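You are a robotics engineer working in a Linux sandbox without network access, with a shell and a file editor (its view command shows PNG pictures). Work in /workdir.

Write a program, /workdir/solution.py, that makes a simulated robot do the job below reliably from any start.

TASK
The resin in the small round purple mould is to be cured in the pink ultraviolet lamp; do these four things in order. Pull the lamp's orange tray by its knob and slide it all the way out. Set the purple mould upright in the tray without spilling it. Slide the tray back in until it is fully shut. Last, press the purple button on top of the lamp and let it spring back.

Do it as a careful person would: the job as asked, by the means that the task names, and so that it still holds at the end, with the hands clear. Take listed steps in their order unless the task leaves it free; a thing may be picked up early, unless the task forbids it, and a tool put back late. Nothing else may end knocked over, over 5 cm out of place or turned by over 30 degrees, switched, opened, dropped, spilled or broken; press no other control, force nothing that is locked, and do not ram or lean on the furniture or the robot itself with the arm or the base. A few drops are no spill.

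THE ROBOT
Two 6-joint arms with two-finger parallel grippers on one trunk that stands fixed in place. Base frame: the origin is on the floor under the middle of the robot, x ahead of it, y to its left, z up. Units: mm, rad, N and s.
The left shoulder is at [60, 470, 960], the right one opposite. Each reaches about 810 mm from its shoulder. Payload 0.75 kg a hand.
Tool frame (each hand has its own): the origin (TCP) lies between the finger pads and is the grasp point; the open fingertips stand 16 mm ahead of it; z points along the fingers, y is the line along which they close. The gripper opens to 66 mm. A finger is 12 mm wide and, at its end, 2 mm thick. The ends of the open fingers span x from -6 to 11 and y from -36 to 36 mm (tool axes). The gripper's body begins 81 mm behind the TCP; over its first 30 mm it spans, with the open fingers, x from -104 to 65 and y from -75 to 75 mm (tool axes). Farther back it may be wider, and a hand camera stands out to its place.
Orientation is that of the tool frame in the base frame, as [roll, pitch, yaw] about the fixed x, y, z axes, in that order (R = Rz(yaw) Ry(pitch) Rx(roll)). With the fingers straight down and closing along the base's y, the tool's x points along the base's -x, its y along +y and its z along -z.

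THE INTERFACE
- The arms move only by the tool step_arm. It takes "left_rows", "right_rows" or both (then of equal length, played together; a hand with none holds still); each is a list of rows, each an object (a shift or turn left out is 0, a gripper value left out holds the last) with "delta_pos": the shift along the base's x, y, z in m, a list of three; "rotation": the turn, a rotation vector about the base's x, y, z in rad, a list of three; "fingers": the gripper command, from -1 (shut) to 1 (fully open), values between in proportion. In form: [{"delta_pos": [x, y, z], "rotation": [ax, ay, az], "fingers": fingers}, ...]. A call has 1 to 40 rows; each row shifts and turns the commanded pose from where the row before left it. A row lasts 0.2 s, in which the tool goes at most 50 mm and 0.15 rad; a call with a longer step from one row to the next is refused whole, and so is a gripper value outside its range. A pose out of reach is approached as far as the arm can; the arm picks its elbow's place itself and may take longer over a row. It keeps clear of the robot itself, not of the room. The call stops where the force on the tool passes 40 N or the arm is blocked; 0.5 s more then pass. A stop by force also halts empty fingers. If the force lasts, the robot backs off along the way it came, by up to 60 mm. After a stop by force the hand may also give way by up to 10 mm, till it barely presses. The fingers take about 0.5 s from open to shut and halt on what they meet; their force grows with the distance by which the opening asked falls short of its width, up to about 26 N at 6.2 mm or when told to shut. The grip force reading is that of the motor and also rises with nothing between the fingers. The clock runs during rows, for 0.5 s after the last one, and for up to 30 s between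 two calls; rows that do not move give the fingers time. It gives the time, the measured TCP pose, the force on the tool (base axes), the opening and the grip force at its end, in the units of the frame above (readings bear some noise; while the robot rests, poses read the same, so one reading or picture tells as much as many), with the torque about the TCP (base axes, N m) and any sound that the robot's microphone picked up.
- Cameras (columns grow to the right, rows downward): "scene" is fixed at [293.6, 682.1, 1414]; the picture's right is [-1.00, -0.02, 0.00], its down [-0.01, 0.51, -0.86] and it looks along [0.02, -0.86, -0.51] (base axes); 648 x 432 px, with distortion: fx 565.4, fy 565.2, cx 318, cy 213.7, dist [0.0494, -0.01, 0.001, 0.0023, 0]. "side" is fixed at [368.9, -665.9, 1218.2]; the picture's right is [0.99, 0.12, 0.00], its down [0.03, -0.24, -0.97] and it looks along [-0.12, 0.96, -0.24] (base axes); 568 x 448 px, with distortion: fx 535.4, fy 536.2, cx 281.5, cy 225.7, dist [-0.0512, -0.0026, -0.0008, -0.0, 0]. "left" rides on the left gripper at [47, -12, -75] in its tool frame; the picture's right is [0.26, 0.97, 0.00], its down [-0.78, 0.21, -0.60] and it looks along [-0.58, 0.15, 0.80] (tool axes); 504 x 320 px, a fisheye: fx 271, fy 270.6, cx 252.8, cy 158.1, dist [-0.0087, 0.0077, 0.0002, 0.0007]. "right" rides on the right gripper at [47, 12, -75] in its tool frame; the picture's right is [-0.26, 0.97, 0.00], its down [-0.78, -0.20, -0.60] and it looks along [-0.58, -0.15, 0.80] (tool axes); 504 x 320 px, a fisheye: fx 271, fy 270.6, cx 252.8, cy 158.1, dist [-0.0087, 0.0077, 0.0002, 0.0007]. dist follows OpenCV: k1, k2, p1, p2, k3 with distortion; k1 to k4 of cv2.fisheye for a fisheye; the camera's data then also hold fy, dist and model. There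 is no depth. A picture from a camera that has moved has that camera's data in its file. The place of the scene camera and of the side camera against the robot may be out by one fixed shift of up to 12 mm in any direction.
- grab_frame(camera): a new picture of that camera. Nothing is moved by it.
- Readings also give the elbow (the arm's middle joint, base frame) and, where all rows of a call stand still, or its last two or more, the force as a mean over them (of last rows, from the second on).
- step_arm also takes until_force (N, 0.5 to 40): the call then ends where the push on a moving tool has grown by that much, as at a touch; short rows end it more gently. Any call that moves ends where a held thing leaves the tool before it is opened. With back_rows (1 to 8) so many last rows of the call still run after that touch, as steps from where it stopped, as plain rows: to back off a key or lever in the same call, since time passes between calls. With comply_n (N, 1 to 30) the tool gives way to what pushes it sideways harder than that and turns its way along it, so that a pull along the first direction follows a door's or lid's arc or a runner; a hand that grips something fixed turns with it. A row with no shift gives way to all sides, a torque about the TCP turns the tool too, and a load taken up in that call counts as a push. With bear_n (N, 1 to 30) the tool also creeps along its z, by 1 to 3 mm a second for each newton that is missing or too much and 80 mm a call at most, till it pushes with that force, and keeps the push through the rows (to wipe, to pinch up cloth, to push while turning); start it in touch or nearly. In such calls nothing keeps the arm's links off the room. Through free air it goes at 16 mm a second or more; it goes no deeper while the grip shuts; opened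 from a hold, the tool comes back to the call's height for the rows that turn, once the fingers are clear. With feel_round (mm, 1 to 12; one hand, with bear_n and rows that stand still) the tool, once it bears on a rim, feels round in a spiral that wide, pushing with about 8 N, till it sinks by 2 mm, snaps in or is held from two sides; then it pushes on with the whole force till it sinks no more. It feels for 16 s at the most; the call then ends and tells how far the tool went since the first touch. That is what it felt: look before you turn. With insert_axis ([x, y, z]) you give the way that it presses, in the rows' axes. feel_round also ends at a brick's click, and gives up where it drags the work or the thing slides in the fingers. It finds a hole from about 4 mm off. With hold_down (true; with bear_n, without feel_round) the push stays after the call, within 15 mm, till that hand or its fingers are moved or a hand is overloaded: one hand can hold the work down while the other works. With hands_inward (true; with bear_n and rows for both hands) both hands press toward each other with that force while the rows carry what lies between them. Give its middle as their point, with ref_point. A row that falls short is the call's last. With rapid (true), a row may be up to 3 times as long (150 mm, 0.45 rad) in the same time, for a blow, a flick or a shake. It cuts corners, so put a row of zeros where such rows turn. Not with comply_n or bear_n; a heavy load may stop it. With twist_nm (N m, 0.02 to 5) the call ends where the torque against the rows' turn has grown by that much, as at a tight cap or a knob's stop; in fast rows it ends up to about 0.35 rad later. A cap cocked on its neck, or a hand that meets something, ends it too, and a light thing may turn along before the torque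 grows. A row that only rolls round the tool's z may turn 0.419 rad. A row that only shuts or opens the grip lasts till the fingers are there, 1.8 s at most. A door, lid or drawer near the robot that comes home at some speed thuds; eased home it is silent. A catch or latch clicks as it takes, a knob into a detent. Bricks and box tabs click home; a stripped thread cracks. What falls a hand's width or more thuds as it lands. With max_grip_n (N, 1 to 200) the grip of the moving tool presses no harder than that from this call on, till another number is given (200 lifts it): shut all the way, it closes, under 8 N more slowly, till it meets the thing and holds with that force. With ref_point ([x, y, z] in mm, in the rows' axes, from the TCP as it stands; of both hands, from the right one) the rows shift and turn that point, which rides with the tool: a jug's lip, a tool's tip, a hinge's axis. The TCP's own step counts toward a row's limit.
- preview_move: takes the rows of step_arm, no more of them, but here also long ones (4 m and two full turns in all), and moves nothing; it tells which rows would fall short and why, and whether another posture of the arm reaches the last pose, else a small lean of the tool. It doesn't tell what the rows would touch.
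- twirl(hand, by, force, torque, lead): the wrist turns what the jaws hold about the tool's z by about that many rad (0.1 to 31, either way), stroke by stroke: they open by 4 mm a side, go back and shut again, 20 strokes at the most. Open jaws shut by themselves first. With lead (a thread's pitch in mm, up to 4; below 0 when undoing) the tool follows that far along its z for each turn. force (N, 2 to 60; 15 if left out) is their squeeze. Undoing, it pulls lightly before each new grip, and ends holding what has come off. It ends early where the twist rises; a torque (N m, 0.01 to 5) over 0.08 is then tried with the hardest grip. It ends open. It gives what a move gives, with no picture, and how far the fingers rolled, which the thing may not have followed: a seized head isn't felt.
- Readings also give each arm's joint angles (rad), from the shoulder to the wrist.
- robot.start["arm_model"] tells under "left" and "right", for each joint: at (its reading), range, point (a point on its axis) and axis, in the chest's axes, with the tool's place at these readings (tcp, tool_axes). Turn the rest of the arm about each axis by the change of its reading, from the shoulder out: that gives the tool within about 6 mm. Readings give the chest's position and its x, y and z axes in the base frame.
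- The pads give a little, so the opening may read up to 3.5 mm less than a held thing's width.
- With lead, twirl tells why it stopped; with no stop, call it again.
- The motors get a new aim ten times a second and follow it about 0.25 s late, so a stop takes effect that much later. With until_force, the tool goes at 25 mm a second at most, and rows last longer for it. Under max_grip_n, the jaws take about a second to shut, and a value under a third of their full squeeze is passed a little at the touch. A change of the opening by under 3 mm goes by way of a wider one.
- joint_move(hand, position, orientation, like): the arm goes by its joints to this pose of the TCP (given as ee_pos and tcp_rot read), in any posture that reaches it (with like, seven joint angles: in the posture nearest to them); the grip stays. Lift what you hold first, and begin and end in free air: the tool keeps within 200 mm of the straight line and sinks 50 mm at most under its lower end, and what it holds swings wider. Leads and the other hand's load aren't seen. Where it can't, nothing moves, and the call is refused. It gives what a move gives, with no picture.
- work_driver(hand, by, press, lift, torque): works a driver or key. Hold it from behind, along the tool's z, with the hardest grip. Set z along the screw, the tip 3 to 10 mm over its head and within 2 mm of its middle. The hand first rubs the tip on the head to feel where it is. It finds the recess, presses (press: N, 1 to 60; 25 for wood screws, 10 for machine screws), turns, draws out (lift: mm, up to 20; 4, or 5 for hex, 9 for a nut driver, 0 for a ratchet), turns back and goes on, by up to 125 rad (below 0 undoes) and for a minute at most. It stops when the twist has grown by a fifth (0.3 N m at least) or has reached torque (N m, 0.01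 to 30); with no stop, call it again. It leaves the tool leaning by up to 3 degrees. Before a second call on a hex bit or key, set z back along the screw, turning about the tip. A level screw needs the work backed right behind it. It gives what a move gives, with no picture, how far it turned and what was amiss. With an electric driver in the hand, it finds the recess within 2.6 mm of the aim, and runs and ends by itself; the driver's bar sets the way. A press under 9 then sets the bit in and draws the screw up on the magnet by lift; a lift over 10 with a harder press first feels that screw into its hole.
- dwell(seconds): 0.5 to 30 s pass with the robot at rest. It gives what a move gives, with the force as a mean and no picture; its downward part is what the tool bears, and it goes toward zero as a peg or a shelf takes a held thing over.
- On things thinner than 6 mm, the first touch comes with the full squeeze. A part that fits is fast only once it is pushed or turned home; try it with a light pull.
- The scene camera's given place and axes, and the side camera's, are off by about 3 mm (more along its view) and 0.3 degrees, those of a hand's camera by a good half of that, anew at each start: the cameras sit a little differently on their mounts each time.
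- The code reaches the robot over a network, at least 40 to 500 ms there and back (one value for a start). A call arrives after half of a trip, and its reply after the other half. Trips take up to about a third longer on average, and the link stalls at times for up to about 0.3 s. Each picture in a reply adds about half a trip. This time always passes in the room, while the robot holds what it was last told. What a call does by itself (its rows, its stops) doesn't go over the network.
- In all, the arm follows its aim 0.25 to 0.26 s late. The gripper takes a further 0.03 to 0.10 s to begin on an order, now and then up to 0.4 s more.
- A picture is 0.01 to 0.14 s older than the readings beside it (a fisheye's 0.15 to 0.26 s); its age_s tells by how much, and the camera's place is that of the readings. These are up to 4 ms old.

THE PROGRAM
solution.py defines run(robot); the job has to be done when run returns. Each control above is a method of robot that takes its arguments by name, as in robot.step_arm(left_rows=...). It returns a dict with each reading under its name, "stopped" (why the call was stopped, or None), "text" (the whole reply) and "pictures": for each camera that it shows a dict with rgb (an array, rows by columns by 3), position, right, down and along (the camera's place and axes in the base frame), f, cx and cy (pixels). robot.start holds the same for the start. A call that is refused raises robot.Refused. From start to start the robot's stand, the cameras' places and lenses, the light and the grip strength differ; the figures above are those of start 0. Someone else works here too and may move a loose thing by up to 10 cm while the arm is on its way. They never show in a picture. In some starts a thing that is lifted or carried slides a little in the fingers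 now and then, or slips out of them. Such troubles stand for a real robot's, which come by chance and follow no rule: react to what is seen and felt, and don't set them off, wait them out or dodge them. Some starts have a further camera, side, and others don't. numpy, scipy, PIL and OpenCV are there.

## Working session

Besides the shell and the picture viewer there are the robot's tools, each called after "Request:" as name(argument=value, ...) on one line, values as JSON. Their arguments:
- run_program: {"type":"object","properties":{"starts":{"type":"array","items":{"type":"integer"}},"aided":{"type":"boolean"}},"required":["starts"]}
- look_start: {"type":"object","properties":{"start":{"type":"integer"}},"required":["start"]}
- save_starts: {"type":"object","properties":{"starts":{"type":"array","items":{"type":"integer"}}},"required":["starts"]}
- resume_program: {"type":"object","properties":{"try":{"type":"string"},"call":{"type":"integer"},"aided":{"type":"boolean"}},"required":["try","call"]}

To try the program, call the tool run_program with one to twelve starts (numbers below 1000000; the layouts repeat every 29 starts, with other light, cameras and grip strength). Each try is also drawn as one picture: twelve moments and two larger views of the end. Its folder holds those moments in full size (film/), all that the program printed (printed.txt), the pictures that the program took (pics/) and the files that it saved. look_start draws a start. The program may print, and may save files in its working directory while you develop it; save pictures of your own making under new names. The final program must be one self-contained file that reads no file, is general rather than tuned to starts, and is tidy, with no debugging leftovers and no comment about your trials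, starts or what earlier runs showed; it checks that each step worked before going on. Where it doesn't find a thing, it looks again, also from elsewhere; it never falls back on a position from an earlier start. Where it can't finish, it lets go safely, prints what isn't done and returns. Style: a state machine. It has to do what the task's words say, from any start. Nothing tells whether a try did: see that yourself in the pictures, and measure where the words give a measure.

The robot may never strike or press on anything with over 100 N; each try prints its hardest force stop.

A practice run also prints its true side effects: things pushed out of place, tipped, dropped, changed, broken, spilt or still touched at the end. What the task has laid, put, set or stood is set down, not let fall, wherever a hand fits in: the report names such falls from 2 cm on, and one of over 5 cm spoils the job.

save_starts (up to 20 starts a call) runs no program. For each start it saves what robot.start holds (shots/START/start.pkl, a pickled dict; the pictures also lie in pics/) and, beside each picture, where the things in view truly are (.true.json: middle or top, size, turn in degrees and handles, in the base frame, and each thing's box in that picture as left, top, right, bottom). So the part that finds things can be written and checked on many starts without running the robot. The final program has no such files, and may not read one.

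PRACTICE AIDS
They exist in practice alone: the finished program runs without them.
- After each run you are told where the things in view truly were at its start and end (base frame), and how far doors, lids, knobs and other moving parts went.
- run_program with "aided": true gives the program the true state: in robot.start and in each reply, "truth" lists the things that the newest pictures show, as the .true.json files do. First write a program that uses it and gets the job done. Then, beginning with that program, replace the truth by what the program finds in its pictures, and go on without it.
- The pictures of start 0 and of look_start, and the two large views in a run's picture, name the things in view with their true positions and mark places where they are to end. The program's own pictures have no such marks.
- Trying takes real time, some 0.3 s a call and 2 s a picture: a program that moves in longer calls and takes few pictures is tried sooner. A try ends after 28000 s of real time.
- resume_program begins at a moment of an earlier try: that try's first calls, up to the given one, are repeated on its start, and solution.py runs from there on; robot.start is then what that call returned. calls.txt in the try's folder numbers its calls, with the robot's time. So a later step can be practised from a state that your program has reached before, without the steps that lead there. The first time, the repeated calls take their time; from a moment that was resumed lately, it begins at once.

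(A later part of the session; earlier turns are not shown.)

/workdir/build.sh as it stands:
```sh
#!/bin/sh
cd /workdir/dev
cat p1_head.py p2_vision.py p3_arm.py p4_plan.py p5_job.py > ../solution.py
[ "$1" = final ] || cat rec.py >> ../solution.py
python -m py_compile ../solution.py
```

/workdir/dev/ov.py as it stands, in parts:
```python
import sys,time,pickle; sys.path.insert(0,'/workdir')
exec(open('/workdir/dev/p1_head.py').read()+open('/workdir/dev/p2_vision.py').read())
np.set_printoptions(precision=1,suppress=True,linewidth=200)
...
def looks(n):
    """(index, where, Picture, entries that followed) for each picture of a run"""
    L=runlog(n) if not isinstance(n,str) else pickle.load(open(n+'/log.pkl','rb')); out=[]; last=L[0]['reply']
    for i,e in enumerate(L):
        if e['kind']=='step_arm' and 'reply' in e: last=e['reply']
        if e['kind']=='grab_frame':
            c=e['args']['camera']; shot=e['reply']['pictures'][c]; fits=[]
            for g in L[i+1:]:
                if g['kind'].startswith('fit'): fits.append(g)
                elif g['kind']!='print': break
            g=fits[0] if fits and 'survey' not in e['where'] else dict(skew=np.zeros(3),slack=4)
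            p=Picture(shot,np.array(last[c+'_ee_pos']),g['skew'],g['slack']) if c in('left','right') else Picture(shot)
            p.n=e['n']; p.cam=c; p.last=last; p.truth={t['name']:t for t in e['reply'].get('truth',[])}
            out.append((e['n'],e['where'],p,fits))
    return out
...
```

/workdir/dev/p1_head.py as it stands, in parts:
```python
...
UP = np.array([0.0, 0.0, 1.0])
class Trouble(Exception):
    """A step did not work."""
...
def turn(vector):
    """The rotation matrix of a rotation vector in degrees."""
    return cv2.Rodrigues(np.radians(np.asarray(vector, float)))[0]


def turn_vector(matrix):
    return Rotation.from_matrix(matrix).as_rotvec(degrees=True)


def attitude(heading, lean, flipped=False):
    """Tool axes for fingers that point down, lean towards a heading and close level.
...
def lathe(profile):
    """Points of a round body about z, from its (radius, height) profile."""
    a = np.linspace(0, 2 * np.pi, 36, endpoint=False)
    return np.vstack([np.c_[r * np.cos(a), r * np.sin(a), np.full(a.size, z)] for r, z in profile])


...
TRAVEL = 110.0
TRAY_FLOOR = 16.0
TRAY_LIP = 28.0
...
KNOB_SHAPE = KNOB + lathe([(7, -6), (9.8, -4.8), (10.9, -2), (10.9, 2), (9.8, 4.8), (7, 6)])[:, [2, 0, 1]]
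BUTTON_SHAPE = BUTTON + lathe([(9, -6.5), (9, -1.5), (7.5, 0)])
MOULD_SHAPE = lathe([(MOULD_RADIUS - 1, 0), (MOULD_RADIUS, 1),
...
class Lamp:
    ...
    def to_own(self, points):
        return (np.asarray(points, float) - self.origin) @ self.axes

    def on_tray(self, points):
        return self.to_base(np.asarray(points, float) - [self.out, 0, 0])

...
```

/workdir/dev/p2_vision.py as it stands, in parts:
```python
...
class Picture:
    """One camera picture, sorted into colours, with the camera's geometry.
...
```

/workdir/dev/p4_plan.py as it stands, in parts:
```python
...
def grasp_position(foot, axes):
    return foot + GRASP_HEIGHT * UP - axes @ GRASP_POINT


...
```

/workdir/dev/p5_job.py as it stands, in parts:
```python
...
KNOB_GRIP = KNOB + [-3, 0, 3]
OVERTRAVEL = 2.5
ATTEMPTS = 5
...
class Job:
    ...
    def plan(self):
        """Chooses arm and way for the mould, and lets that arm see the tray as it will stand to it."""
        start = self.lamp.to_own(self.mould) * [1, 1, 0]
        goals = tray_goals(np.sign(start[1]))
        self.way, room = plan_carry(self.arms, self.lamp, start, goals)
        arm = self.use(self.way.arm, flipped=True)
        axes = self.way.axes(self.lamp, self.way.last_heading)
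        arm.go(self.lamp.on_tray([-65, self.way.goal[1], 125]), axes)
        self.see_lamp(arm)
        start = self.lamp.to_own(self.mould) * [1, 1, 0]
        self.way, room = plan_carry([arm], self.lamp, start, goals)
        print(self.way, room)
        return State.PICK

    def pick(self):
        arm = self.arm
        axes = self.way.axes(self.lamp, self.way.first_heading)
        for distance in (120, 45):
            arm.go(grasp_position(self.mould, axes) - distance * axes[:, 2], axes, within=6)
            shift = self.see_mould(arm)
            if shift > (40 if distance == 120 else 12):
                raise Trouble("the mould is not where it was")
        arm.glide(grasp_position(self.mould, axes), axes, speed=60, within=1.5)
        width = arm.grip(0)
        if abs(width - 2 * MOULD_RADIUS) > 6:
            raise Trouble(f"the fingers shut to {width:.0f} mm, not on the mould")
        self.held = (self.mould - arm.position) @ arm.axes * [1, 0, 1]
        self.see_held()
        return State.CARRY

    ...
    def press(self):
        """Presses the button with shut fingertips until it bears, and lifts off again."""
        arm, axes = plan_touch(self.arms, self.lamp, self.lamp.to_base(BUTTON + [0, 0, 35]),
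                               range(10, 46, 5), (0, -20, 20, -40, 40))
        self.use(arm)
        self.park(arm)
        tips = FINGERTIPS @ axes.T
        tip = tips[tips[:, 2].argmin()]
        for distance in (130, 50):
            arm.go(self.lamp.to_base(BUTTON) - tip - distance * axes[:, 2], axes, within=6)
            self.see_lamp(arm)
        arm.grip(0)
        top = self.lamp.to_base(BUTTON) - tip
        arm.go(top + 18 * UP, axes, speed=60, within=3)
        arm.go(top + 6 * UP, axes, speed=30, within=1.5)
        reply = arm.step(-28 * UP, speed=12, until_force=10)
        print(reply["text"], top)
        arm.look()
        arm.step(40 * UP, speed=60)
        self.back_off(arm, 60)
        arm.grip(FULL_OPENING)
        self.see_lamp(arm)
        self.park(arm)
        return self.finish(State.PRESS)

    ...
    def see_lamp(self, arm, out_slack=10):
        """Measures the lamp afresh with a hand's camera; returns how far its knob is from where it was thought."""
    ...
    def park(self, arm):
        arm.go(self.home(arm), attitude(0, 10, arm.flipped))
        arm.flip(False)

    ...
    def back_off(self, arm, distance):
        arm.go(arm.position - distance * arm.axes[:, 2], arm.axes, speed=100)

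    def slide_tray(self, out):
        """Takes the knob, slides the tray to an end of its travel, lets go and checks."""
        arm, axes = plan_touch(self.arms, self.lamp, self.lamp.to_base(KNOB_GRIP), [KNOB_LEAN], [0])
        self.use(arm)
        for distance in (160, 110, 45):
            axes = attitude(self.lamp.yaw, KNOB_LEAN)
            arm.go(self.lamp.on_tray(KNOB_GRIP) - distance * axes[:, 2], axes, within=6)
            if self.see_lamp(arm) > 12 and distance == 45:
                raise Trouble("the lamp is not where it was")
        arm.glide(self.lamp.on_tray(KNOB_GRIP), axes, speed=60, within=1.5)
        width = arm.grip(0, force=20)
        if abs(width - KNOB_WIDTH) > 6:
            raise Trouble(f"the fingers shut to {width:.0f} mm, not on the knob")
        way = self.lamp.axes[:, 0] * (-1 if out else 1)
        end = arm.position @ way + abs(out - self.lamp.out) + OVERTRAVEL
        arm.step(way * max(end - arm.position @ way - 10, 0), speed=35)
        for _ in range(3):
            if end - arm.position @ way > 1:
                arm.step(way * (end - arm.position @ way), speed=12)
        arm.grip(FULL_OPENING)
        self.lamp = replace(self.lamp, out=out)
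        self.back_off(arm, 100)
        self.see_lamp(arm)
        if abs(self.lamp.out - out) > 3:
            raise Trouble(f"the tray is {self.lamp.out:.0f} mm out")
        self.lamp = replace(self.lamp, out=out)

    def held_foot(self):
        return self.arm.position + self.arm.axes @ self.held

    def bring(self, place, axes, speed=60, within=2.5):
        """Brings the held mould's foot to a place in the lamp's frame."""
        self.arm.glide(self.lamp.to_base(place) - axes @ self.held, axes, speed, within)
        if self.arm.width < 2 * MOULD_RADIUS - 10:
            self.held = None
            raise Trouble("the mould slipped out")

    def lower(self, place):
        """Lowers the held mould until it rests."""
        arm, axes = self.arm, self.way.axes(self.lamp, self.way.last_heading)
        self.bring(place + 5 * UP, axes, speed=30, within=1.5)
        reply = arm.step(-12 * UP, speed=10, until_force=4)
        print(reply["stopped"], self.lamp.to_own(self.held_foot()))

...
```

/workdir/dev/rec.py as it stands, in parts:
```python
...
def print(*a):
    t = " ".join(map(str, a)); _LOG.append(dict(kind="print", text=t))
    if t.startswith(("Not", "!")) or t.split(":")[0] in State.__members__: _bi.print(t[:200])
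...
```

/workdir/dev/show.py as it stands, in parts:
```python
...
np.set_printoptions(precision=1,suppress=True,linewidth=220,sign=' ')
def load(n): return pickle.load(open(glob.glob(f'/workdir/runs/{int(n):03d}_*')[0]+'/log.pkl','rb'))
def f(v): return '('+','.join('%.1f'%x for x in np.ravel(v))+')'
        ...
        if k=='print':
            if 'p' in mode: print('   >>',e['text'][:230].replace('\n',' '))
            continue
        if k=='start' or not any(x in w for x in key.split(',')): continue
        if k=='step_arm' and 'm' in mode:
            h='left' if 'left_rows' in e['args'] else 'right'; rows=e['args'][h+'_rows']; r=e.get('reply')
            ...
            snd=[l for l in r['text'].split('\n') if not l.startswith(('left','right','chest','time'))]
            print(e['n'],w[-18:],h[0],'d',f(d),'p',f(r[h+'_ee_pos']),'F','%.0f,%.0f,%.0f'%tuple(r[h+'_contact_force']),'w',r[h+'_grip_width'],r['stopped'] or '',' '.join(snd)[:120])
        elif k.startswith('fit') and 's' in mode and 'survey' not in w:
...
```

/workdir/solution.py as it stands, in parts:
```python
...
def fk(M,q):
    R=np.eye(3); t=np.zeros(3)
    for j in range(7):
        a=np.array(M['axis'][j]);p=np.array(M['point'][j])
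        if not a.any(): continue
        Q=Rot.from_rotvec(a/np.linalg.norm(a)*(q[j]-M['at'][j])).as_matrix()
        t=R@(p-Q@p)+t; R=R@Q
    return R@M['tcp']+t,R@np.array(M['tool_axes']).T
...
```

View /tmp/a.png

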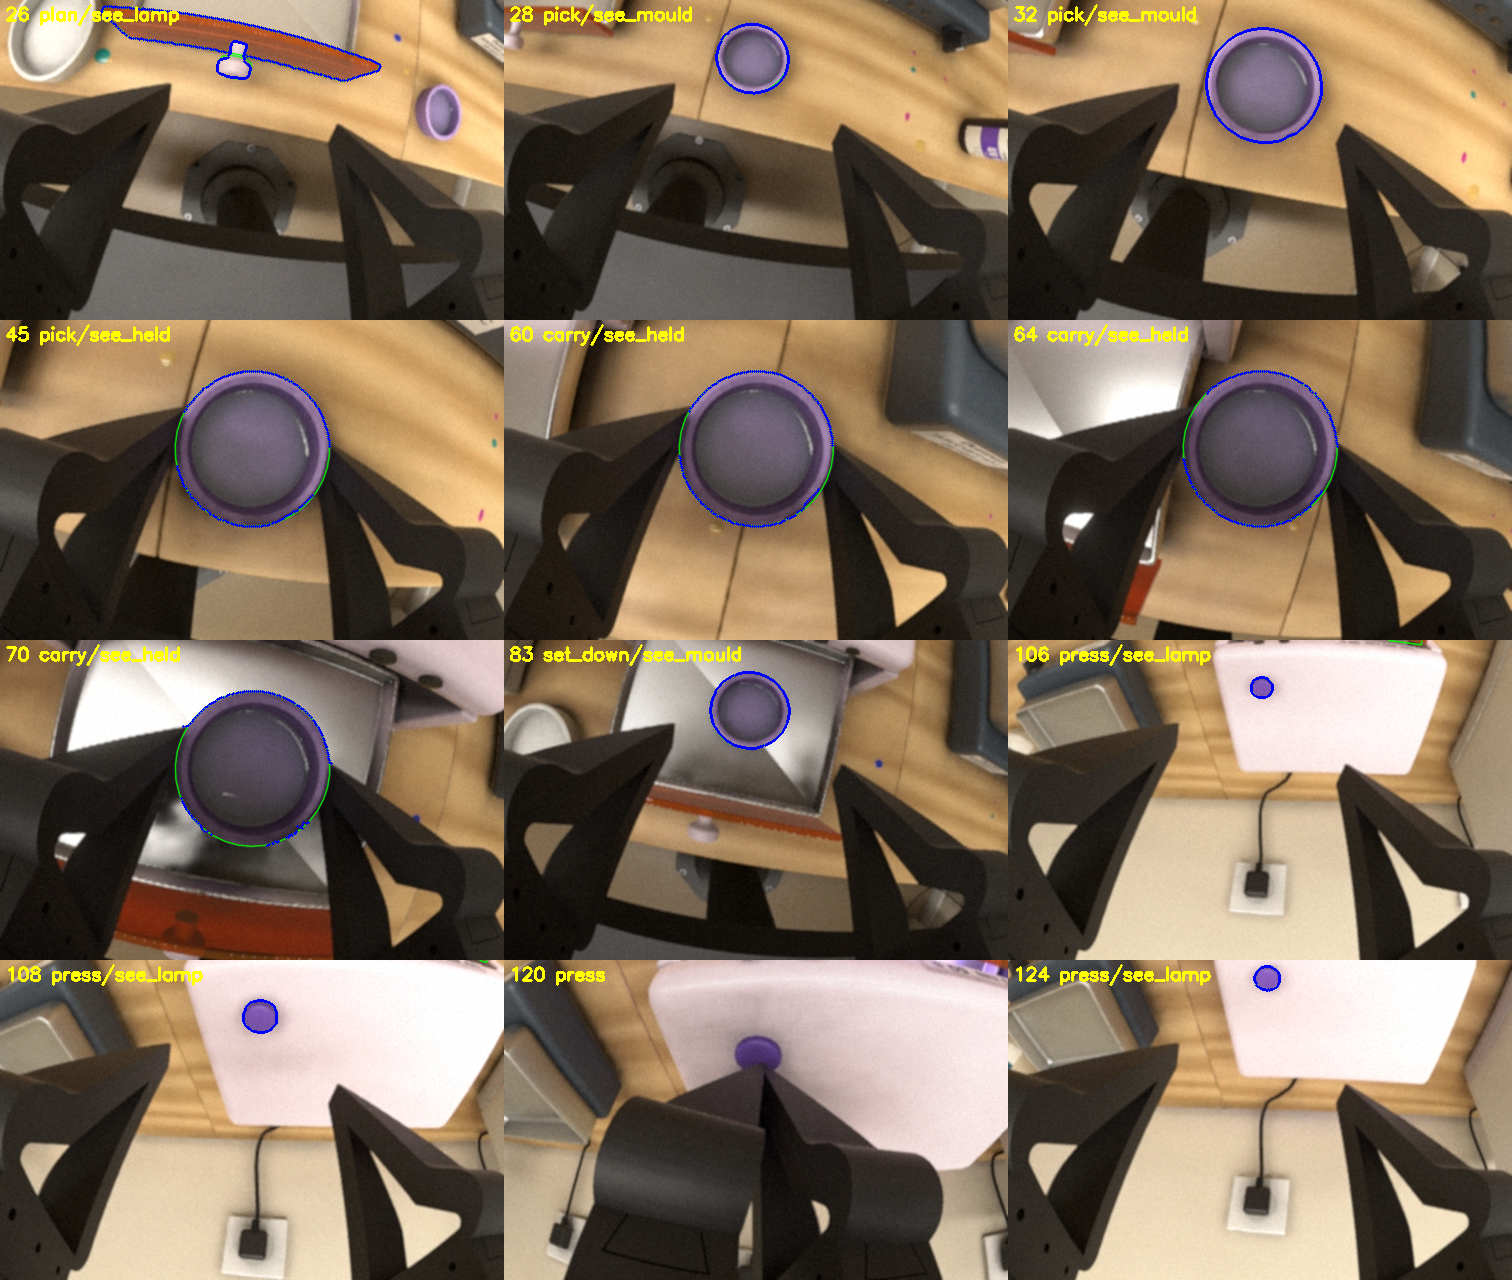

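View /tmp/b.png

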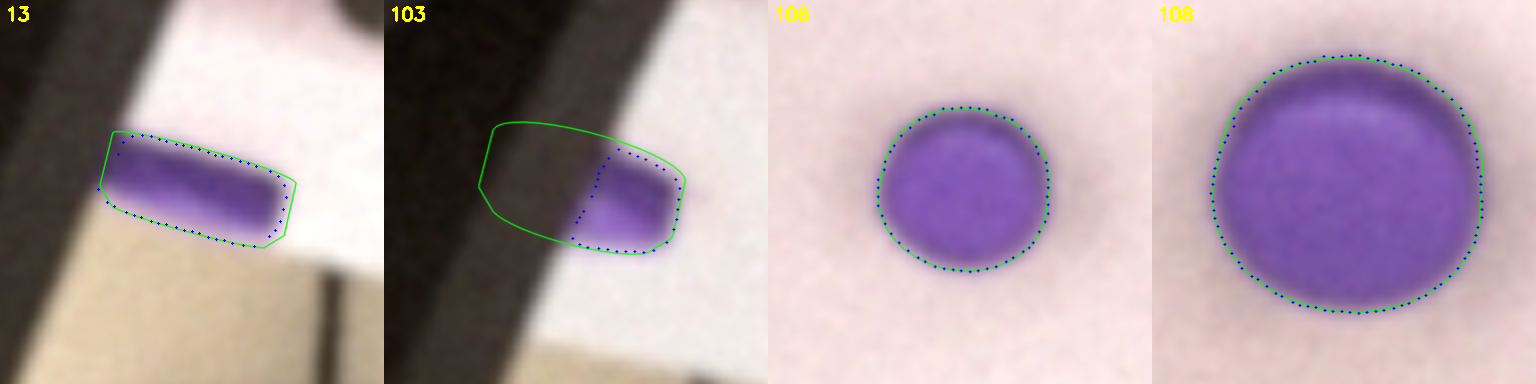

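```bash
cd /workdir; cat > dev/p3_arm.py <<'E'
# ----------------------------------------------------------------------- arm

ROW_TIME = 0.2
FULL_OPENING = 66.0
# Friction holds the shoulder until its command is this far ahead, either way.
SHOULDER_PLAY = 1.05


def row(move):
    """A step_arm row from a shift in mm and a turn in degrees."""
    return {"delta_pos": (move[:3] / 1000).tolist(), "rotation": np.radians(move[3:]).tolist()}


STILL = row(np.zeros(6))


class Arm:
    """One arm, with its readings and the skew that its own camera has measured."""

    def __init__(self, robot, name):
        self.robot, self.name = robot, name
        self.side = 1 if name == "left" else -1
        self.model = robot.start["arm_model"][name]
        points = np.array(self.model["point"], float)
        self.shoulder = points[1] + robot.start["chest position"]
        self.span = np.linalg.norm(points[3] - points[1]) + np.linalg.norm(points[5] - points[3])
        self.hand_length = np.linalg.norm(self.model["tcp"] - points[5])
        self.skew, self.slack = np.zeros(3), 4.0
        self.shoulder_lead = 0.0
        self.flipped = False
        self.read(robot.start)

    def read(self, reply):
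        self.position = np.array(reply[self.name + "_ee_pos"], float)
        self.read_axes = Rotation.from_euler("xyz", reply[self.name + "_tcp_rot"]).as_matrix()
        self.angles = np.array(reply[self.name + "_joint angles"], float)
        self.width = reply[self.name + "_grip_width"]

    @property
    def axes(self):
        return turn(self.skew) @ self.read_axes

    def jacobian(self):
        """The tool's shift and turn for one degree of each joint, as columns."""
        rotation, offset, points, axes = np.eye(3), np.zeros(3), [], []
        for point, axis, change in zip(self.model["point"], self.model["axis"], self.angles - self.model["at"]):
            if any(axis):
                points.append(rotation @ point + offset)
                axes.append(rotation @ axis)
                rotation = rotation @ turn(np.degrees(change) * np.array(axis))
                offset = points[-1] - rotation @ point
        levers = rotation @ self.model["tcp"] + offset - np.array(points)
        return np.c_[np.radians(np.cross(axes, levers)), axes].T

    def spare_reach(self, position, axes):
        """How much farther the wrist could go from the shoulder without the arm locking straight."""
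        wrist = position - self.hand_length * turn(-self.skew) @ axes[:, 2]
        return self.span - 5 - np.linalg.norm(wrist - self.shoulder)

    def look(self):
        shot = self.robot.grab_frame(camera=self.name)["pictures"][self.name]
        return Picture(shot, self.position, self.skew, self.slack)

    def play(self, rows, **options):
        reply = self.robot.step_arm(**{self.name + "_rows": rows}, **options)
        self.read(reply)
        return reply

    def take_up(self, move):
        """Rows that bring the shoulder's command to where the joint is about to follow this move."""
        jacobian = self.jacobian()
        swing = np.linalg.solve(jacobian, move)[1]
        change = np.sign(swing) * SHOULDER_PLAY - self.shoulder_lead
        if abs(swing) < 0.08 or abs(change) < 0.2:
            return []
        self.shoulder_lead += change
        return [row(jacobian[:, 1] * change / 2)] * 2

    def step(self, shift, rotation=(0, 0, 0), speed=200):
        """One move through free air, with a soft start and end."""
        move = np.r_[shift, rotation]
        seconds = max(np.linalg.norm(shift) / speed, np.linalg.norm(rotation) / 40)
        count = min(int(np.pi / 2 * seconds / ROW_TIME) + 1, 37)
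        shares = np.diff(1 - np.cos(np.linspace(0, np.pi, count + 1))) / 2
        reply = self.play(self.take_up(move) + [row(share * move) for share in shares] + [STILL])
        swing = np.linalg.solve(self.jacobian(), move)[1]
        self.shoulder_lead = np.clip(self.shoulder_lead + swing, -SHOULDER_PLAY, SHOULDER_PLAY)
        if reply["stopped"]:
            raise Trouble(f"the {self.name} arm was {reply['stopped']}")

    def feel(self, shift, speed, force):
        """An even move that ends where the push on the tool has grown by force; returns the reply."""
        move = np.r_[shift, 0, 0, 0]
        rows = self.take_up(move)
        if rows:
            self.play(rows + [STILL])
        count = min(int(np.linalg.norm(shift) / speed / ROW_TIME) + 1, 40)
        reply = self.play([row(move / count)] * count, until_force=force)
        if reply["stopped"]:
            self.shoulder_lead /= 2
        return reply

    def go(self, position, axes, speed=200, within=np.inf):
        """Moves to a pose, and again for what the joints lag, until the hand is near enough."""
        for _ in range(4):
            rotation = turn_vector(axes @ self.axes.T)
            self.step(position - self.position, rotation * (np.linalg.norm(rotation) > 1.5), speed)
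            if np.linalg.norm(position - self.position) < within:
                break

    def glide(self, position, axes, speed, within):
        """Follows a straight line closely, in short stretches."""
        start, start_axes = self.position, self.axes
        rotation = turn_vector(axes @ start_axes.T)
        count = int(max(np.linalg.norm(position - start) / 25, np.linalg.norm(rotation) / 12)) + 1
        for share in np.linspace(0, 1, count + 1)[1:]:
            self.go(start + share * (position - start), turn(share * rotation) @ start_axes, speed,
                    within if share == 1 else 6)

    def flip(self, flipped):
        """Rolls the hand half a turn, the way that its wrist has room for."""
        if flipped != self.flipped:
            roll = self.read_axes[:, 2] * self.side * (180 if flipped else -180)
            self.play([row(np.r_[0, 0, 0, roll / 22])] * 22)
            self.flipped = flipped

    def grip(self, opening, force=200):
        """Sets the fingers and returns the width at which they came to rest."""
        self.play([{"fingers": 2 * opening / FULL_OPENING - 1}] + [STILL] * 4, max_grip_n=force)
        return self.width


E
python - <<'E'
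import re
def sub(path,old,new):
    s=open(path).read(); assert s.count(old)==1,(old,s.count(old)); open(path,'w').write(s.replace(old,new))
P='/workdir/dev/'
sub(P+'p1_head.py','TRAY_FLOOR = 16.0','TRAY_FLOOR = 18.0')
sub(P+'p1_head.py','lathe([(9, -6.5), (9, -1.5), (7.5, 0)])','lathe([(8.3, -6.5), (8.7, -5), (8.7, -2), (7.2, -0.3)])')
j=P+'p5_job.py'
sub(j,'OVERTRAVEL = 2.5','OVERTRAVEL = 5.0')
sub(j,'''        arm.step(way * max(end - arm.position @ way - 10, 0), speed=35)
        for _ in range(3):
            if end - arm.position @ way > 1:
                arm.step(way * (end - arm.position @ way), speed=12)
''','''        while end - arm.position @ way > 25:
            arm.step(way * min(end - arm.position @ way - 15, 50), speed=35)
        for _ in range(3):
            touched = arm.feel(way * (end - arm.position @ way + 3), speed=5, force=8)["stopped"]
            if end - arm.position @ way < (OVERTRAVEL if touched else 1):
                break
''')
sub(j,'''        arm.go(top + 18 * UP, axes, speed=60, within=3)
        arm.go(top + 6 * UP, axes, speed=30, within=1.5)
        reply = arm.step(-28 * UP, speed=12, until_force=10)
        print(reply["text"], top)
        arm.look()
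        arm.step(40 * UP, speed=60)
        self.back_off(arm, 60)
        arm.grip(FULL_OPENING)
        self.see_lamp(arm)
        self.park(arm)
''','''        arm.go(top + 35 * UP, axes, speed=60, within=3)
        arm.go(top + 18 * UP, axes, speed=40, within=3)
        reply = arm.feel(top - 25 * UP - arm.position, speed=20, force=10)
        print("press", top, arm.position - top)
        arm.look()
        arm.step(30 * UP, speed=60)
        self.back_off(arm, 60)
        arm.grip(FULL_OPENING)
        self.park(arm)
        self.robot.grab_frame(camera="scene")
        arm.go(self.lamp.on_tray([-150, 0, 150]), attitude(0, 35))
        arm.look()
        self.park(arm)
''')
sub(j,'''        reply = arm.step(-12 * UP, speed=10, until_force=4)
        print(reply["stopped"], self.lamp.to_own(self.held_foot()))''','''        reply = arm.feel(-14 * UP, speed=10, force=4)
        print("lowered", bool(reply["stopped"]), self.lamp.to_own(self.held_foot()))''')
sub(j,'self.bring(place + 5 * UP, axes, speed=30, within=1.5)','self.bring(place + 6 * UP, axes, speed=30, within=2.5)')
sub(j,'''grasp_position(self.mould, axes), axes, speed=60, within=1.5)''','''grasp_position(self.mould, axes), axes, speed=60, within=2.5)''')
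sub(j,'''on_tray(KNOB_GRIP), axes, speed=60, within=1.5)''','''on_tray(KNOB_GRIP), axes, speed=60, within=2.5)''')
sub(j,'speed=60, within=2.5):','speed=60, within=3.5):')
sub(j,'print(self.way, room)','print("plan", arm.name, self.way.lean, self.way.first_heading, self.way.last_heading, self.way.goal, room)')
sub(j,'self.lamp.on_tray([-65, self.way.goal[1], 125])','self.lamp.on_tray([-45, self.way.goal[1], 135])')
E
./build.sh; python - <<'E'
import sys,pickle; sys.path.insert(0,'/workdir/dev'); from kin import fk
exec(open('/workdir/solution.py').read().split('# ---- development')[0])
class R: start=pickle.load(open('/workdir/shots/0/start.pkl','rb'))
a=Arm(R,'right'); a.angles=a.angles+[.1,.2,0,.3,.2,.1,.4]; J=fk(a.model,a.angles)[2]; J[:3]*=np.pi/180; print(np.abs(J-a.jacobian()).max())
E
```

```text
1.2783007318994954e-05
```

Request:
run_program(starts=[1,2,3,4,5,6], aided=true)

```text
start 1: the program ran to its end; ended at 210 s after 108 calls; force stops 0; side effects: none; picture: runs/008_start1/film.png
truly, at the start (base frame, mm): ultraviolet lamp drawer middle [531.0, 20.0, 884.0], slid to 30.0 (shut 0.0, open 110.0); charm mould middle [405.0, -180.0, 869.0], turned -90.0 degrees; ultraviolet lamp tray top [540.0, 20.0, 876.0], turned -90.0 degrees; ultraviolet lamp key middle [550.0, -40.0, 958.0], slid to -0.0 (shut 0.0, open 3.0); coaster mould middle [405.0, 185.0, 871.0], turned -90.0 degrees; curing cabinet dial middle [451.0, 270.0, 940.0], turned to 0.0 degrees (shut 0.0, open 90.0); ultraviolet lamp middle [590.0, 20.0, 907.0], turned -90.0 degrees; bottle warmer dial middle [491.0, -362.0, 891.0], turned to 0.0 degrees (shut 0.0, open 90.0); ultraviolet resin bottle middle [410.0, -440.0, 919.0], turned -90.0 degrees; bottle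 warmer middle [580.0, -300.0, 902.0], turned -90.0 degrees; curing cabinet door middle [453.0, 433.0, 974.0], turned to 0.0 degrees (shut 0.0, open 105.0)
truly, at the end (base frame, mm): ultraviolet lamp drawer middle [552.0, 22.0, 884.0], slid to 0.0 (shut 0.0, open 110.0); charm mould middle [561.0, 7.0, 887.0], turned -93.0 degrees; ultraviolet lamp tray top [561.0, 22.0, 876.0], turned -91.0 degrees; ultraviolet lamp key middle [541.0, -38.0, 958.0], slid to -0.0 (shut 0.0, open 3.0); lid middle [410.0, -440.0, 973.0], turned -90.0 degrees; curing cabinet door middle [453.0, 433.0, 974.0], turned to 0.0 degrees (shut 0.0, open 105.0); ultraviolet resin bottle middle [410.0, -440.0, 919.0], turned -90.0 degrees; curing cabinet dial middle [451.0, 270.0, 940.0], turned to 0.0 degrees (shut 0.0, open 90.0); bottle warmer dial middle [491.0, -362.0, 891.0], turned to 0.0 degrees (shut 0.0, open 90.0); coaster mould middle [405.0, 185.0, 871.0], turned -90.0 degrees; curing cabinet middle [590.0, 400.0, 970.0], turned -90.0 degrees; bottle warmer middle [580.0, -300.0, 902.0], turned -90.0 degrees
truly, parts that move: ultraviolet lamp drawer slides from 0 (shut) to 110 (open) mm: 30 at the start, -0 to 110 on the way, 0 at the end; ultraviolet lamp key slides from 0 (shut) to 3 (open) mm: -0 at the start, -0 to 3 on the way, -0 at the end; curing cabinet dial turns from 0 (shut) to 90 (open) degrees: 0 at the start, 0 to 0 on the way, 0 at the end; bottle warmer dial turns from 0 (shut) to 90 (open) degrees: 0 at the start, 0 to 0 on the way, 0 at the end; curing cabinet door turns from 0 (shut) to 105 (open) degrees: 0 at the start, 0 to 0 on the way, 0 at the end

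start 2: the program ran to its end; ended at 215 s after 108 calls; force stops 0; side effects: none; picture: runs/008_start2/film.png
truly, at the start (base frame, mm): ultraviolet lamp drawer middle [531.0, 70.0, 884.0], slid to 30.0 (shut 0.0, open 110.0); charm mould middle [405.0, -130.0, 869.0], turned -90.0 degrees; ultraviolet lamp tray top [540.0, 70.0, 876.0], turned -90.0 degrees; ultraviolet lamp key middle [550.0, 10.0, 958.0], slid to -0.0 (shut 0.0, open 3.0); coaster mould middle [405.0, 235.0, 871.0], turned -90.0 degrees; curing cabinet dial middle [451.0, 320.0, 940.0], turned to 0.0 degrees (shut 0.0, open 90.0); lid middle [410.0, -390.0, 973.0], turned -90.0 degrees; bottle warmer dial middle [491.0, -312.0, 891.0], turned to 0.0 degrees (shut 0.0, open 90.0); ultraviolet lamp middle [590.0, 70.0, 907.0], turned -90.0 degrees; ultraviolet resin bottle middle [410.0, -390.0, 919.0], turned -90.0 degrees; bottle warmer middle [580.0, -250.0, 902.0], turned -90.0 degrees; curing cabinet door middle [453.0, 483.0, 974.0], turned to 0.0 degrees (shut 0.0, open 105.0)
truly, at the end (base frame, mm): ultraviolet lamp drawer middle [551.0, 69.0, 884.0], slid to -0.0 (shut 0.0, open 110.0); charm mould middle [568.0, 35.0, 887.0], turned -91.0 degrees; ultraviolet lamp key middle [541.0, 9.0, 958.0], slid to -0.0 (shut 0.0, open 3.0); lid middle [410.0, -390.0, 973.0], turned -90.0 degrees; curing cabinet dial middle [451.0, 320.0, 940.0], turned to 0.0 degrees (shut 0.0, open 90.0); ultraviolet resin bottle middle [410.0, -390.0, 919.0], turned -90.0 degrees; curing cabinet door middle [453.0, 483.0, 974.0], turned to 0.0 degrees (shut 0.0, open 105.0); coaster mould middle [405.0, 235.0, 871.0], turned -90.0 degrees; bottle warmer dial middle [491.0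, -312.0, 891.0], turned to 0.0 degrees (shut 0.0, open 90.0); curing cabinet middle [590.0, 450.0, 970.0], turned -90.0 degrees; bottle warmer middle [580.0, -250.0, 902.0], turned -90.0 degrees
truly, parts that move: ultraviolet lamp drawer slides from 0 (shut) to 110 (open) mm: 30 at the start, -0 to 110 on the way, -0 at the end; ultraviolet lamp key slides from 0 (shut) to 3 (open) mm: -0 at the start, -0 to -0 on the way, -0 at the end; curing cabinet dial turns from 0 (shut) to 90 (open) degrees: 0 at the start, 0 to 0 on the way, 0 at the end; bottle warmer dial turns from 0 (shut) to 90 (open) degrees: 0 at the start, 0 to 0 on the way, 0 at the end; curing cabinet door turns from 0 (shut) to 105 (open) degrees: 0 at the start, 0 to 0 on the way, 0 at the end

start 3: the program ran to its end; ended at 182 s after 101 calls; force stops 0; side effects: none; picture: runs/008_start3/film.png
truly, at the start (base frame, mm): ultraviolet lamp drawer middle [481.0, 120.0, 884.0], slid to 30.0 (shut 0.0, open 110.0); charm mould middle [355.0, -80.0, 869.0], turned -90.0 degrees; ultraviolet lamp tray top [490.0, 120.0, 876.0], turned -90.0 degrees; ultraviolet lamp key middle [500.0, 60.0, 958.0], slid to -0.0 (shut 0.0, open 3.0); curing cabinet dial middle [401.0, 370.0, 940.0], turned to 0.0 degrees (shut 0.0, open 90.0); coaster mould middle [355.0, 285.0, 871.0], turned -90.0 degrees; lid middle [360.0, -340.0, 973.0], turned -90.0 degrees; ultraviolet lamp middle [540.0, 120.0, 907.0], turned -90.0 degrees; bottle warmer dial middle [441.0, -262.0, 891.0], turned to 0.0 degrees (shut 0.0, open 90.0); ultraviolet resin bottle middle [360.0, -340.0, 919.0], turned -90.0 degrees; bottle warmer middle [530.0, -200.0, 902.0], turned -90.0 degrees; curing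 cabinet door middle [403.0, 533.0, 974.0], turned to 0.0 degrees (shut 0.0, open 105.0); curing cabinet middle [540.0, 500.0, 970.0], turned -90.0 degrees
truly, at the end (base frame, mm): ultraviolet lamp drawer middle [507.0, 119.0, 884.0], slid to 0.0 (shut 0.0, open 110.0); charm mould middle [527.0, 103.0, 887.0], turned -91.0 degrees; ultraviolet lamp key middle [496.0, 59.0, 958.0], slid to -0.0 (shut 0.0, open 3.0); lid middle [360.0, -340.0, 973.0], turned -90.0 degrees; curing cabinet dial middle [401.0, 370.0, 940.0], turned to 0.0 degrees (shut 0.0, open 90.0); ultraviolet resin bottle middle [360.0, -340.0, 919.0], turned -90.0 degrees; coaster mould middle [355.0, 285.0, 871.0], turned -90.0 degrees; curing cabinet door middle [403.0, 533.0, 974.0], turned to 0.0 degrees (shut 0.0, open 105.0); bottle warmer dial middle [441.0, -262.0, 891.0], turned to 0.0 degrees (shut 0.0, open 90.0); curing cabinet middle [540.0, 500.0, 970.0], turned -90.0 degrees; bottle warmer middle [530.0, -200.0, 902.0], turned -90.0 degrees; resin pump middle [597.0, -490.0, 1096.0], slid to -0.0 (shut 0.0, open 30.0); ultraviolet lamp middle [536.0, 119.0, 907.0], turned -90.0 degrees
truly, parts that move: ultraviolet lamp drawer slides from 0 (shut) to 110 (open) mm: 30 at the start, -0 to 110 on the way, 0 at the end; ultraviolet lamp key slides from 0 (shut) to 3 (open) mm: -0 at the start, -0 to 3 on the way, -0 at the end; curing cabinet dial turns from 0 (shut) to 90 (open) degrees: 0 at the start, 0 to 0 on the way, 0 at the end; bottle warmer dial turns from 0 (shut) to 90 (open) degrees: 0 at the start, 0 to 0 on the way, 0 at the end; curing cabinet door turns from 0 (shut) to 105 (open) degrees: 0 at the start, 0 to 0 on the way, 0 at the end; resin pump slides from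 0 (shut) to 30 (open) mm: -0 at the start, -0 to -0 on the way, -0 at the end

start 4: the program ran to its end; ended at 195 s after 110 calls; force stops 0; side effects: none; picture: runs/008_start4/film.png
truly, at the start (base frame, mm): ultraviolet lamp drawer middle [531.0, 20.0, 884.0], slid to 30.0 (shut 0.0, open 110.0); charm mould middle [405.0, -180.0, 869.0], turned -90.0 degrees; ultraviolet lamp tray top [540.0, 20.0, 876.0], turned -90.0 degrees; ultraviolet lamp key middle [550.0, -40.0, 958.0], slid to -0.0 (shut 0.0, open 3.0); coaster mould middle [405.0, 185.0, 871.0], turned -90.0 degrees; curing cabinet dial middle [451.0, 270.0, 940.0], turned to 0.0 degrees (shut 0.0, open 90.0); ultraviolet lamp middle [590.0, 20.0, 907.0], turned -90.0 degrees; lid middle [410.0, -440.0, 973.0], turned -90.0 degrees; curing cabinet door middle [453.0, 433.0, 974.0], turned to 0.0 degrees (shut 0.0, open 105.0); bottle warmer dial middle [491.0, -362.0, 891.0], turned to 0.0 degrees (shut 0.0, open 90.0); ultraviolet resin bottle middle [410.0, -440.0, 919.0], turned -90.0 degrees; bottle warmer middle [580.0, -300.0, 902.0], turned -90.0 degrees; curing cabinet middle [590.0, 400.0, 970.0], turned -90.0 degrees
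truly, at the end (base frame, mm): ultraviolet lamp drawer middle [557.0, 21.0, 884.0], slid to 3.1 (shut 0.0, open 110.0); charm mould middle [580.0, 5.0, 887.0], turned -89.0 degrees; ultraviolet lamp key middle [549.0, -39.0, 958.0], slid to -0.0 (shut 0.0, open 3.0); lid middle [410.0, -440.0, 973.0], turned -90.0 degrees; curing cabinet door middle [453.0, 433.0, 974.0], turned to 0.0 degrees (shut 0.0, open 105.0); curing cabinet dial middle [451.0, 270.0, 940.0], turned to 0.0 degrees (shut 0.0, open 90.0); ultraviolet resin bottle middle [410.0, -440.0, 919.0], turned -90.0 degrees; coaster mould middle [405.0, 185.0, 871.0], turned -90.0 degrees; bottle warmer dial middle [491.0, -362.0, 891.0], turned to 0.0 degrees (shut 0.0, open 90.0); curing cabinet middle [590.0, 400.0, 970.0], turned -90.0 degrees; bottle warmer middle [580.0, -300.0, 902.0], turned -90.0 degrees
truly, parts that move: ultraviolet lamp drawer slides from 0 (shut) to 110 (open) mm: 30 at the start, 3.1 to 110 on the way, 3.1 at the end; ultraviolet lamp key slides from 0 (shut) to 3 (open) mm: -0 at the start, -0 to 3 on the way, -0 at the end; curing cabinet dial turns from 0 (shut) to 90 (open) degrees: 0 at the start, 0 to 0 on the way, 0 at the end; curing cabinet door turns from 0 (shut) to 105 (open) degrees: 0 at the start, 0 to 0 on the way, 0 at the end; bottle warmer dial turns from 0 (shut) to 90 (open) degrees: 0 at the start, 0 to 0 on the way, 0 at the end

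start 5: the program ran to its end; ended at 213 s after 104 calls; force stops 0; side effects: none; picture: runs/008_start5/film.png
truly, at the start (base frame, mm): ultraviolet lamp drawer middle [531.0, 70.0, 884.0], slid to 30.0 (shut 0.0, open 110.0); charm mould middle [405.0, -130.0, 869.0], turned -90.0 degrees; ultraviolet lamp tray top [540.0, 70.0, 876.0], turned -90.0 degrees; ultraviolet lamp key middle [550.0, 10.0, 958.0], slid to -0.0 (shut 0.0, open 3.0); curing cabinet dial middle [451.0, 320.0, 940.0], turned to 0.0 degrees (shut 0.0, open 90.0); coaster mould middle [405.0, 235.0, 871.0], turned -90.0 degrees; ultraviolet lamp middle [590.0, 70.0, 907.0], turned -90.0 degrees; lid middle [410.0, -390.0, 973.0], turned -90.0 degrees; curing cabinet door middle [453.0, 483.0, 974.0], turned to 0.0 degrees (shut 0.0, open 105.0); bottle warmer dial middle [491.0, -312.0, 891.0], turned to 0.0 degrees (shut 0.0, open 90.0); ultraviolet resin bottle middle [410.0, -390.0, 919.0], turned -90.0 degrees; curing cabinet middle [590.0, 450.0, 970.0], turned -90.0 degrees; bottle warmer middle [580.0, -250.0, 902.0], turned -90.0 degrees
truly, at the end (base frame, mm): ultraviolet lamp drawer middle [556.0, 71.0, 884.0], slid to -0.0 (shut 0.0, open 110.0); charm mould middle [573.0, 39.0, 887.0], turned -87.0 degrees; ultraviolet lamp tray top [565.0, 71.0, 876.0], turned -91.0 degrees; ultraviolet lamp key middle [544.0, 11.0, 958.0], slid to -0.0 (shut 0.0, open 3.0); lid middle [410.0, -390.0, 973.0], turned -90.0 degrees; curing cabinet dial middle [451.0, 320.0, 940.0], turned to 0.0 degrees (shut 0.0, open 90.0); ultraviolet resin bottle middle [410.0, -390.0, 919.0], turned -90.0 degrees; curing cabinet door middle [453.0, 483.0, 974.0], turned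 to 0.0 degrees (shut 0.0, open 105.0); coaster mould middle [405.0, 235.0, 871.0], turned -90.0 degrees; bottle warmer dial middle [491.0, -312.0, 891.0], turned to 0.0 degrees (shut 0.0, open 90.0); curing cabinet middle [590.0, 450.0, 970.0], turned -90.0 degrees; bottle warmer middle [580.0, -250.0, 902.0], turned -90.0 degrees
truly, parts that move: ultraviolet lamp drawer slides from 0 (shut) to 110 (open) mm: 30 at the start, -0 to 110 on the way, -0 at the end; ultraviolet lamp key slides from 0 (shut) to 3 (open) mm: -0 at the start, -0 to -0 on the way, -0 at the end; curing cabinet dial turns from 0 (shut) to 90 (open) degrees: 0 at the start, 0 to 0 on the way, 0 at the end; curing cabinet door turns from 0 (shut) to 105 (open) degrees: 0 at the start, 0 to 0 on the way, 0 at the end; bottle warmer dial turns from 0 (shut) to 90 (open) degrees: 0 at the start, 0 to 0 on the way, 0 at the end

start 6: the program ran to its end; ended at 176 s after 108 calls; force stops 0; side effects: none; picture: runs/008_start6/film.png
truly, at the start (base frame, mm): ultraviolet lamp drawer middle [481.0, 120.0, 884.0], slid to 30.0 (shut 0.0, open 110.0); charm mould middle [355.0, -80.0, 869.0], turned -90.0 degrees; ultraviolet lamp tray top [490.0, 120.0, 876.0], turned -90.0 degrees; ultraviolet lamp key middle [500.0, 60.0, 958.0], slid to -0.0 (shut 0.0, open 3.0); curing cabinet dial middle [401.0, 370.0, 940.0], turned to 0.0 degrees (shut 0.0, open 90.0); coaster mould middle [355.0, 285.0, 871.0], turned -90.0 degrees; ultraviolet lamp middle [540.0, 120.0, 907.0], turned -90.0 degrees; lid middle [360.0, -340.0, 973.0], turned -90.0 degrees; curing cabinet door middle [403.0, 533.0, 974.0], turned to 0.0 degrees (shut 0.0, open 105.0); curing cabinet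 middle [540.0, 500.0, 970.0], turned -90.0 degrees; bottle warmer dial middle [441.0, -262.0, 891.0], turned to 0.0 degrees (shut 0.0, open 90.0); ultraviolet resin bottle middle [360.0, -340.0, 919.0], turned -90.0 degrees; bottle warmer middle [530.0, -200.0, 902.0], turned -90.0 degrees
truly, at the end (base frame, mm): ultraviolet lamp drawer middle [506.0, 119.0, 884.0], slid to -0.0 (shut 0.0, open 110.0); charm mould middle [521.0, 103.0, 887.0], turned -75.0 degrees; ultraviolet lamp key middle [496.0, 59.0, 958.0], slid to -0.0 (shut 0.0, open 3.0); lid middle [360.0, -340.0, 973.0], turned -90.0 degrees; curing cabinet dial middle [401.0, 370.0, 940.0], turned to 0.0 degrees (shut 0.0, open 90.0); ultraviolet resin bottle middle [360.0, -340.0, 919.0], turned -90.0 degrees; coaster mould middle [355.0, 285.0, 871.0], turned -90.0 degrees; curing cabinet door middle [403.0, 533.0, 974.0], turned to 0.0 degrees (shut 0.0, open 105.0); bottle warmer dial middle [441.0, -262.0, 891.0], turned to 0.0 degrees (shut 0.0, open 90.0); curing cabinet middle [540.0, 500.0, 970.0], turned -90.0 degrees; resin pump middle [597.0, -490.0, 1096.0], slid to -0.0 (shut 0.0, open 30.0); bottle warmer middle [530.0, -200.0, 902.0], turned -90.0 degrees; ultraviolet lamp middle [536.0, 120.0, 907.0], turned -89.0 degrees
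truly, parts that move: ultraviolet lamp drawer slides from 0 (shut) to 110 (open) mm: 30 at the start, -0 to 110 on the way, -0 at the end; ultraviolet lamp key slides from 0 (shut) to 3 (open) mm: -0 at the start, -0 to -0 on the way, -0 at the end; curing cabinet dial turns from 0 (shut) to 90 (open) degrees: 0 at the start, 0 to 0 on the way, 0 at the end; curing cabinet door turns from 0 (shut) to 105 (open) degrees: 0 at the start, 0 to 0 on the way, 0 at the end; bottle warmer dial turns from 0 (shut) to 90 (open) degrees: 0 at the start, 0 to 0 on the way, 0 at the end; resin pump slides from 0 (shut) to 30 (open) mm: -0 at the start, -0 to -0 on the way, -0 at the end
```

```bash
cd /workdir; python - <<'E'
s=open('dev/show.py').read()
s=s.replace("""def load(n): return pickle.load(open(glob.glob(f'/workdir/runs/{int(n):03d}_*')[0]+'/log.pkl','rb'))""","""def folder(n):
    a,_,b=str(n).partition('_'); return glob.glob(f'/workdir/runs/{int(a):03d}_start{b or "*"}')[0]
def load(n): return pickle.load(open(folder(n)+'/log.pkl','rb'))""")
s=s.replace("r['stopped'] or '',' '.join(snd)[:120])","('STOP'+r['stopped'][14:17]+('' if 'as much as was asked' in r['stopped'] else r['stopped'][17:120])) if r['stopped'] else '',' '.join(x for x in snd if not x.startswith('stopped'))[:120])")
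s=s.replace("if 'p' in mode: print(","if 'p' in mode and (key=='' or any(x in lastw for x in key.split(','))): print(").replace("        if k=='start' or not","        lastw=w\n        if k=='start' or not")
s=s.replace("w[-18:],h[0]","w.split('/')[-1],h[0]").replace("w[-25:]","w.split('/')[0]")
open('dev/show.py','w').write(s)
s=open('dev/ov.py').read()
s=s.replace("L=runlog(n) if not isinstance(n,str) else pickle.load(open(n+'/log.pkl','rb'))","L=runlog(n)")
open('dev/ov.py','w').write(s)
E
for s in 2 5 6 4; do echo == $s; python dev/show.py 8_$s press | grep -v park | head -11 | tail -9; done; python dev/show.py 8_4 shut | tail -12;  python dev/show.py 8_1 open | tail -14
```

```text
== 2
   134 press lamp (502.5,69.7,869.1) yaw 0.3 out 0.0 skew (-0.2,0.5,2.6) b
91 press l d (42.9,-29.5,-74.8) p (507.5,35.6,1025.6) F -16,14,-4 w 66.0  
   137 press lamp (500.7,70.2,867.3) yaw 0.3 out 0.0 skew (-0.1,0.7,2.6) b
93 press l d (0.0,0.0,0.0) p (509.2,34.7,1027.4) F -16,15,-6 w 0.0  
94 press l d (22.4,-20.7,-7.5) p (530.4,13.7,1018.7) F -19,19,-8 w 0.0  
95 press l d (1.2,0.3,-15.8) p (534.3,12.6,1007.4) F 3,-4,8 w 0.0  
96 press l d (-3.9,2.7,19.6) p (532.4,14.7,998.8) F 22,-21,4 w 0.0  
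97 press l d (-0.8,-0.7,4.1) p (531.8,15.1,999.9) F 10,-9,-5 w 0.0  
98 press l d (0.8,-2.1,-21.1) p (531.2,14.7,997.9) F -8,8,-5 w 0.0  
== 5
   128 press lamp (501.0,77.9,870.0) yaw 0.4 out 0.0 skew (3.5,-1.6,-1.0) b
86 press l d (34.1,-27.9,-78.9) p (509.2,40.4,1025.2) F -19,16,-5 w 66.0  
   131 press lamp (501.3,78.2,868.2) yaw 0.5 out 0.0 skew (3.6,-1.5,-1.0) b
88 press l d (0.0,0.0,0.0) p (510.2,39.8,1025.9) F -14,14,-4 w 0.0  
89 press l d (23.3,-18.6,-4.7) p (531.4,21.5,1020.0) F -24,22,-9 w 0.0  
90 press l d (2.1,-0.3,-15.8) p (535.5,20.1,1010.0) F 4,-5,8 w 0.0  
91 press l d (-3.3,2.3,18.2) p (534.7,21.1,997.5) F 27,-24,5 w 0.0  
92 press l d (-1.2,0.1,6.7) p (533.5,21.8,998.2) F -1,0,-10 w 0.0  
93 press l d (1.1,-1.6,-17.9) p (533.3,22.3,1005.5) F -18,18,-10 w 0.0  
== 6
   128 press lamp (456.0,118.7,861.2) yaw 0.6 out 0.0 skew (1.4,-3.5,-1.2) b
90 press l d (27.4,-18.9,-86.4) p (475.0,65.0,1031.9) F 2,-2,8 w 66.1  
   131 press lamp (455.8,122.8,860.5) yaw 0.4 out -6.1 skew (2.7,-2.6,-1.1) bp
92 press l d (0.0,0.0,0.0) p (475.5,64.9,1029.9) F 0,-2,6 w 0.0  
93 press l d (15.8,-1.9,-15.8) p (489.6,63.3,1012.6) F -4,3,2 w 0.0  
94 press l d (0.4,1.1,6.2) p (490.7,63.1,994.2) F 22,-23,5 w 0.0  
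95 press l d (1.5,-1.0,-18.6) p (492.4,64.4,992.2) F -11,9,-5 w 0.0  
96 press l d (-1.1,-1.4,4.9) p (492.3,65.2,1001.4) F -19,20,-8 w 0.0  
97 press l d (-1.0,-2.2,-4.3) p (491.9,62.8,999.7) F -3,4,4 w 0.0  
== 4
   135 press lamp (508.5,22.1,859.0) yaw 0.6 out 2.8 skew (3.5,3.0,-0.2) bp
95 press r d (30.4,24.3,-85.0) p (518.5,-60.9,1017.1) F -12,-10,-2 w 65.7  
   138 press lamp (507.4,21.6,861.6) yaw 0.7 out 1.7 skew (4.0,2.3,-0.3) bp
97 press r d (0.0,0.0,0.0) p (519.7,-60.8,1016.0) F -12,-10,-4 w 0.0  
98 press r d (20.3,20.1,-1.3) p (540.6,-41.0,1014.8) F -19,-20,-8 w 0.0  
99 press r d (-2.1,-1.1,6.5) p (541.1,-40.5,1004.9) F 19,18,6 w 0.0  
100 press r d (-1.1,-0.2,-7.2) p (540.0,-39.6,996.4) F 20,18,5 w 0.0  
101 press r d (-0.0,-1.1,-41.7) p (537.8,-41.1,972.4) F 9,9,11 w 0.0  heard: click
   >> press [540.  -40.7 979.7] [-2.2 -0.4 -7.3]
79 slide_tray l d (0.0,0.0,0.0) p (384.1,29.8,900.3) F -6,15,-0 w 19.5  
80 slide_tray l d (50.0,0.8,0.0) p (431.6,29.1,900.2) F -12,20,-2 w 19.3  
81 slide_tray l d (50.0,0.8,0.0) p (481.1,28.3,899.9) F -14,19,-1 w 19.3  
82 slide_tray l d (21.9,0.4,0.0) p (489.7,28.2,899.8) F 8,-12,3 w 19.2 STOP 11 
83 slide_tray l d (-0.3,0.5,-5.6) p (489.8,28.2,899.7) F -4,8,0 w 19.2  
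84 slide_tray l d (13.3,0.2,0.0) p (489.8,28.1,899.7) F 7,-11,2 w 19.2 STOP 4  
85 slide_tray l d (-0.3,0.4,-5.6) p (490.7,28.3,899.6) F -0,1,2 w 19.2  
86 slide_tray l d (13.2,0.2,0.0) p (490.7,28.3,899.6) F 5,-9,3 w 19.2 STOP 3  
87 slide_tray l d (0.0,0.0,0.0) p (490.7,28.4,899.3) F 4,-7,2 w 65.7  
88 back_off l d (-56.1,-2.5,98.9) p (439.2,24.0,984.8) F 8,-12,-3 w 65.7  
   128 shut_tray lamp (515.0,30.0,856.5) yaw 0.6 out 2.0 skew (1.9,-1.4,-2.0) bkp
   >> Done: shut the tray
   25 open_tray lamp (516.8,23.8,859.3) yaw 0.5 out 29.8 skew (-0.0,1.9,-2.7) bkp
13 slide_tray l d (37.4,-1.1,-53.2) p (435.3,24.7,938.8) F 1,-4,6 w 66.0  
   28 open_tray lamp (518.1,23.3,858.6) yaw 0.3 out 31.2 skew (-0.1,2.1,-2.5) bkp
15 slide_tray l d (13.3,-0.9,-18.6) p (447.5,26.0,914.8) F -12,18,1 w 66.0  
16 slide_tray l d (14.3,-3.0,-13.2) p (460.4,22.7,901.4) F -12,19,1 w 66.0  
17 slide_tray l d (0.0,0.0,0.0) p (462.3,21.6,901.6) F -5,8,2 w 20.5  
18 slide_tray l d (-48.9,-2.1,21.7) p (417.8,21.6,901.3) F 12,-21,-6 w 20.5  
19 slide_tray l d (-24.3,-0.1,0.0) p (393.1,21.5,901.5) F 11,-19,-7 w 20.5  
20 slide_tray l d (-17.6,-0.1,0.0) p (379.9,24.8,903.1) F 15,-21,-7 w 20.4  
21 slide_tray l d (-4.4,-0.0,0.0) p (374.8,23.9,903.1) F 11,-16,-8 w 20.4  
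22 slide_tray l d (0.0,0.0,0.0) p (369.2,20.7,906.4) F 6,-12,-6 w 66.0  
23 back_off l d (-58.4,0.1,81.1) p (312.6,17.6,987.4) F 1,2,-9 w 66.0  
   39 open_tray lamp (509.6,26.4,860.0) yaw 0.1 out 111.2 skew (0.4,2.5,-2.3) bkp
   >> Done: pull the tray out
```

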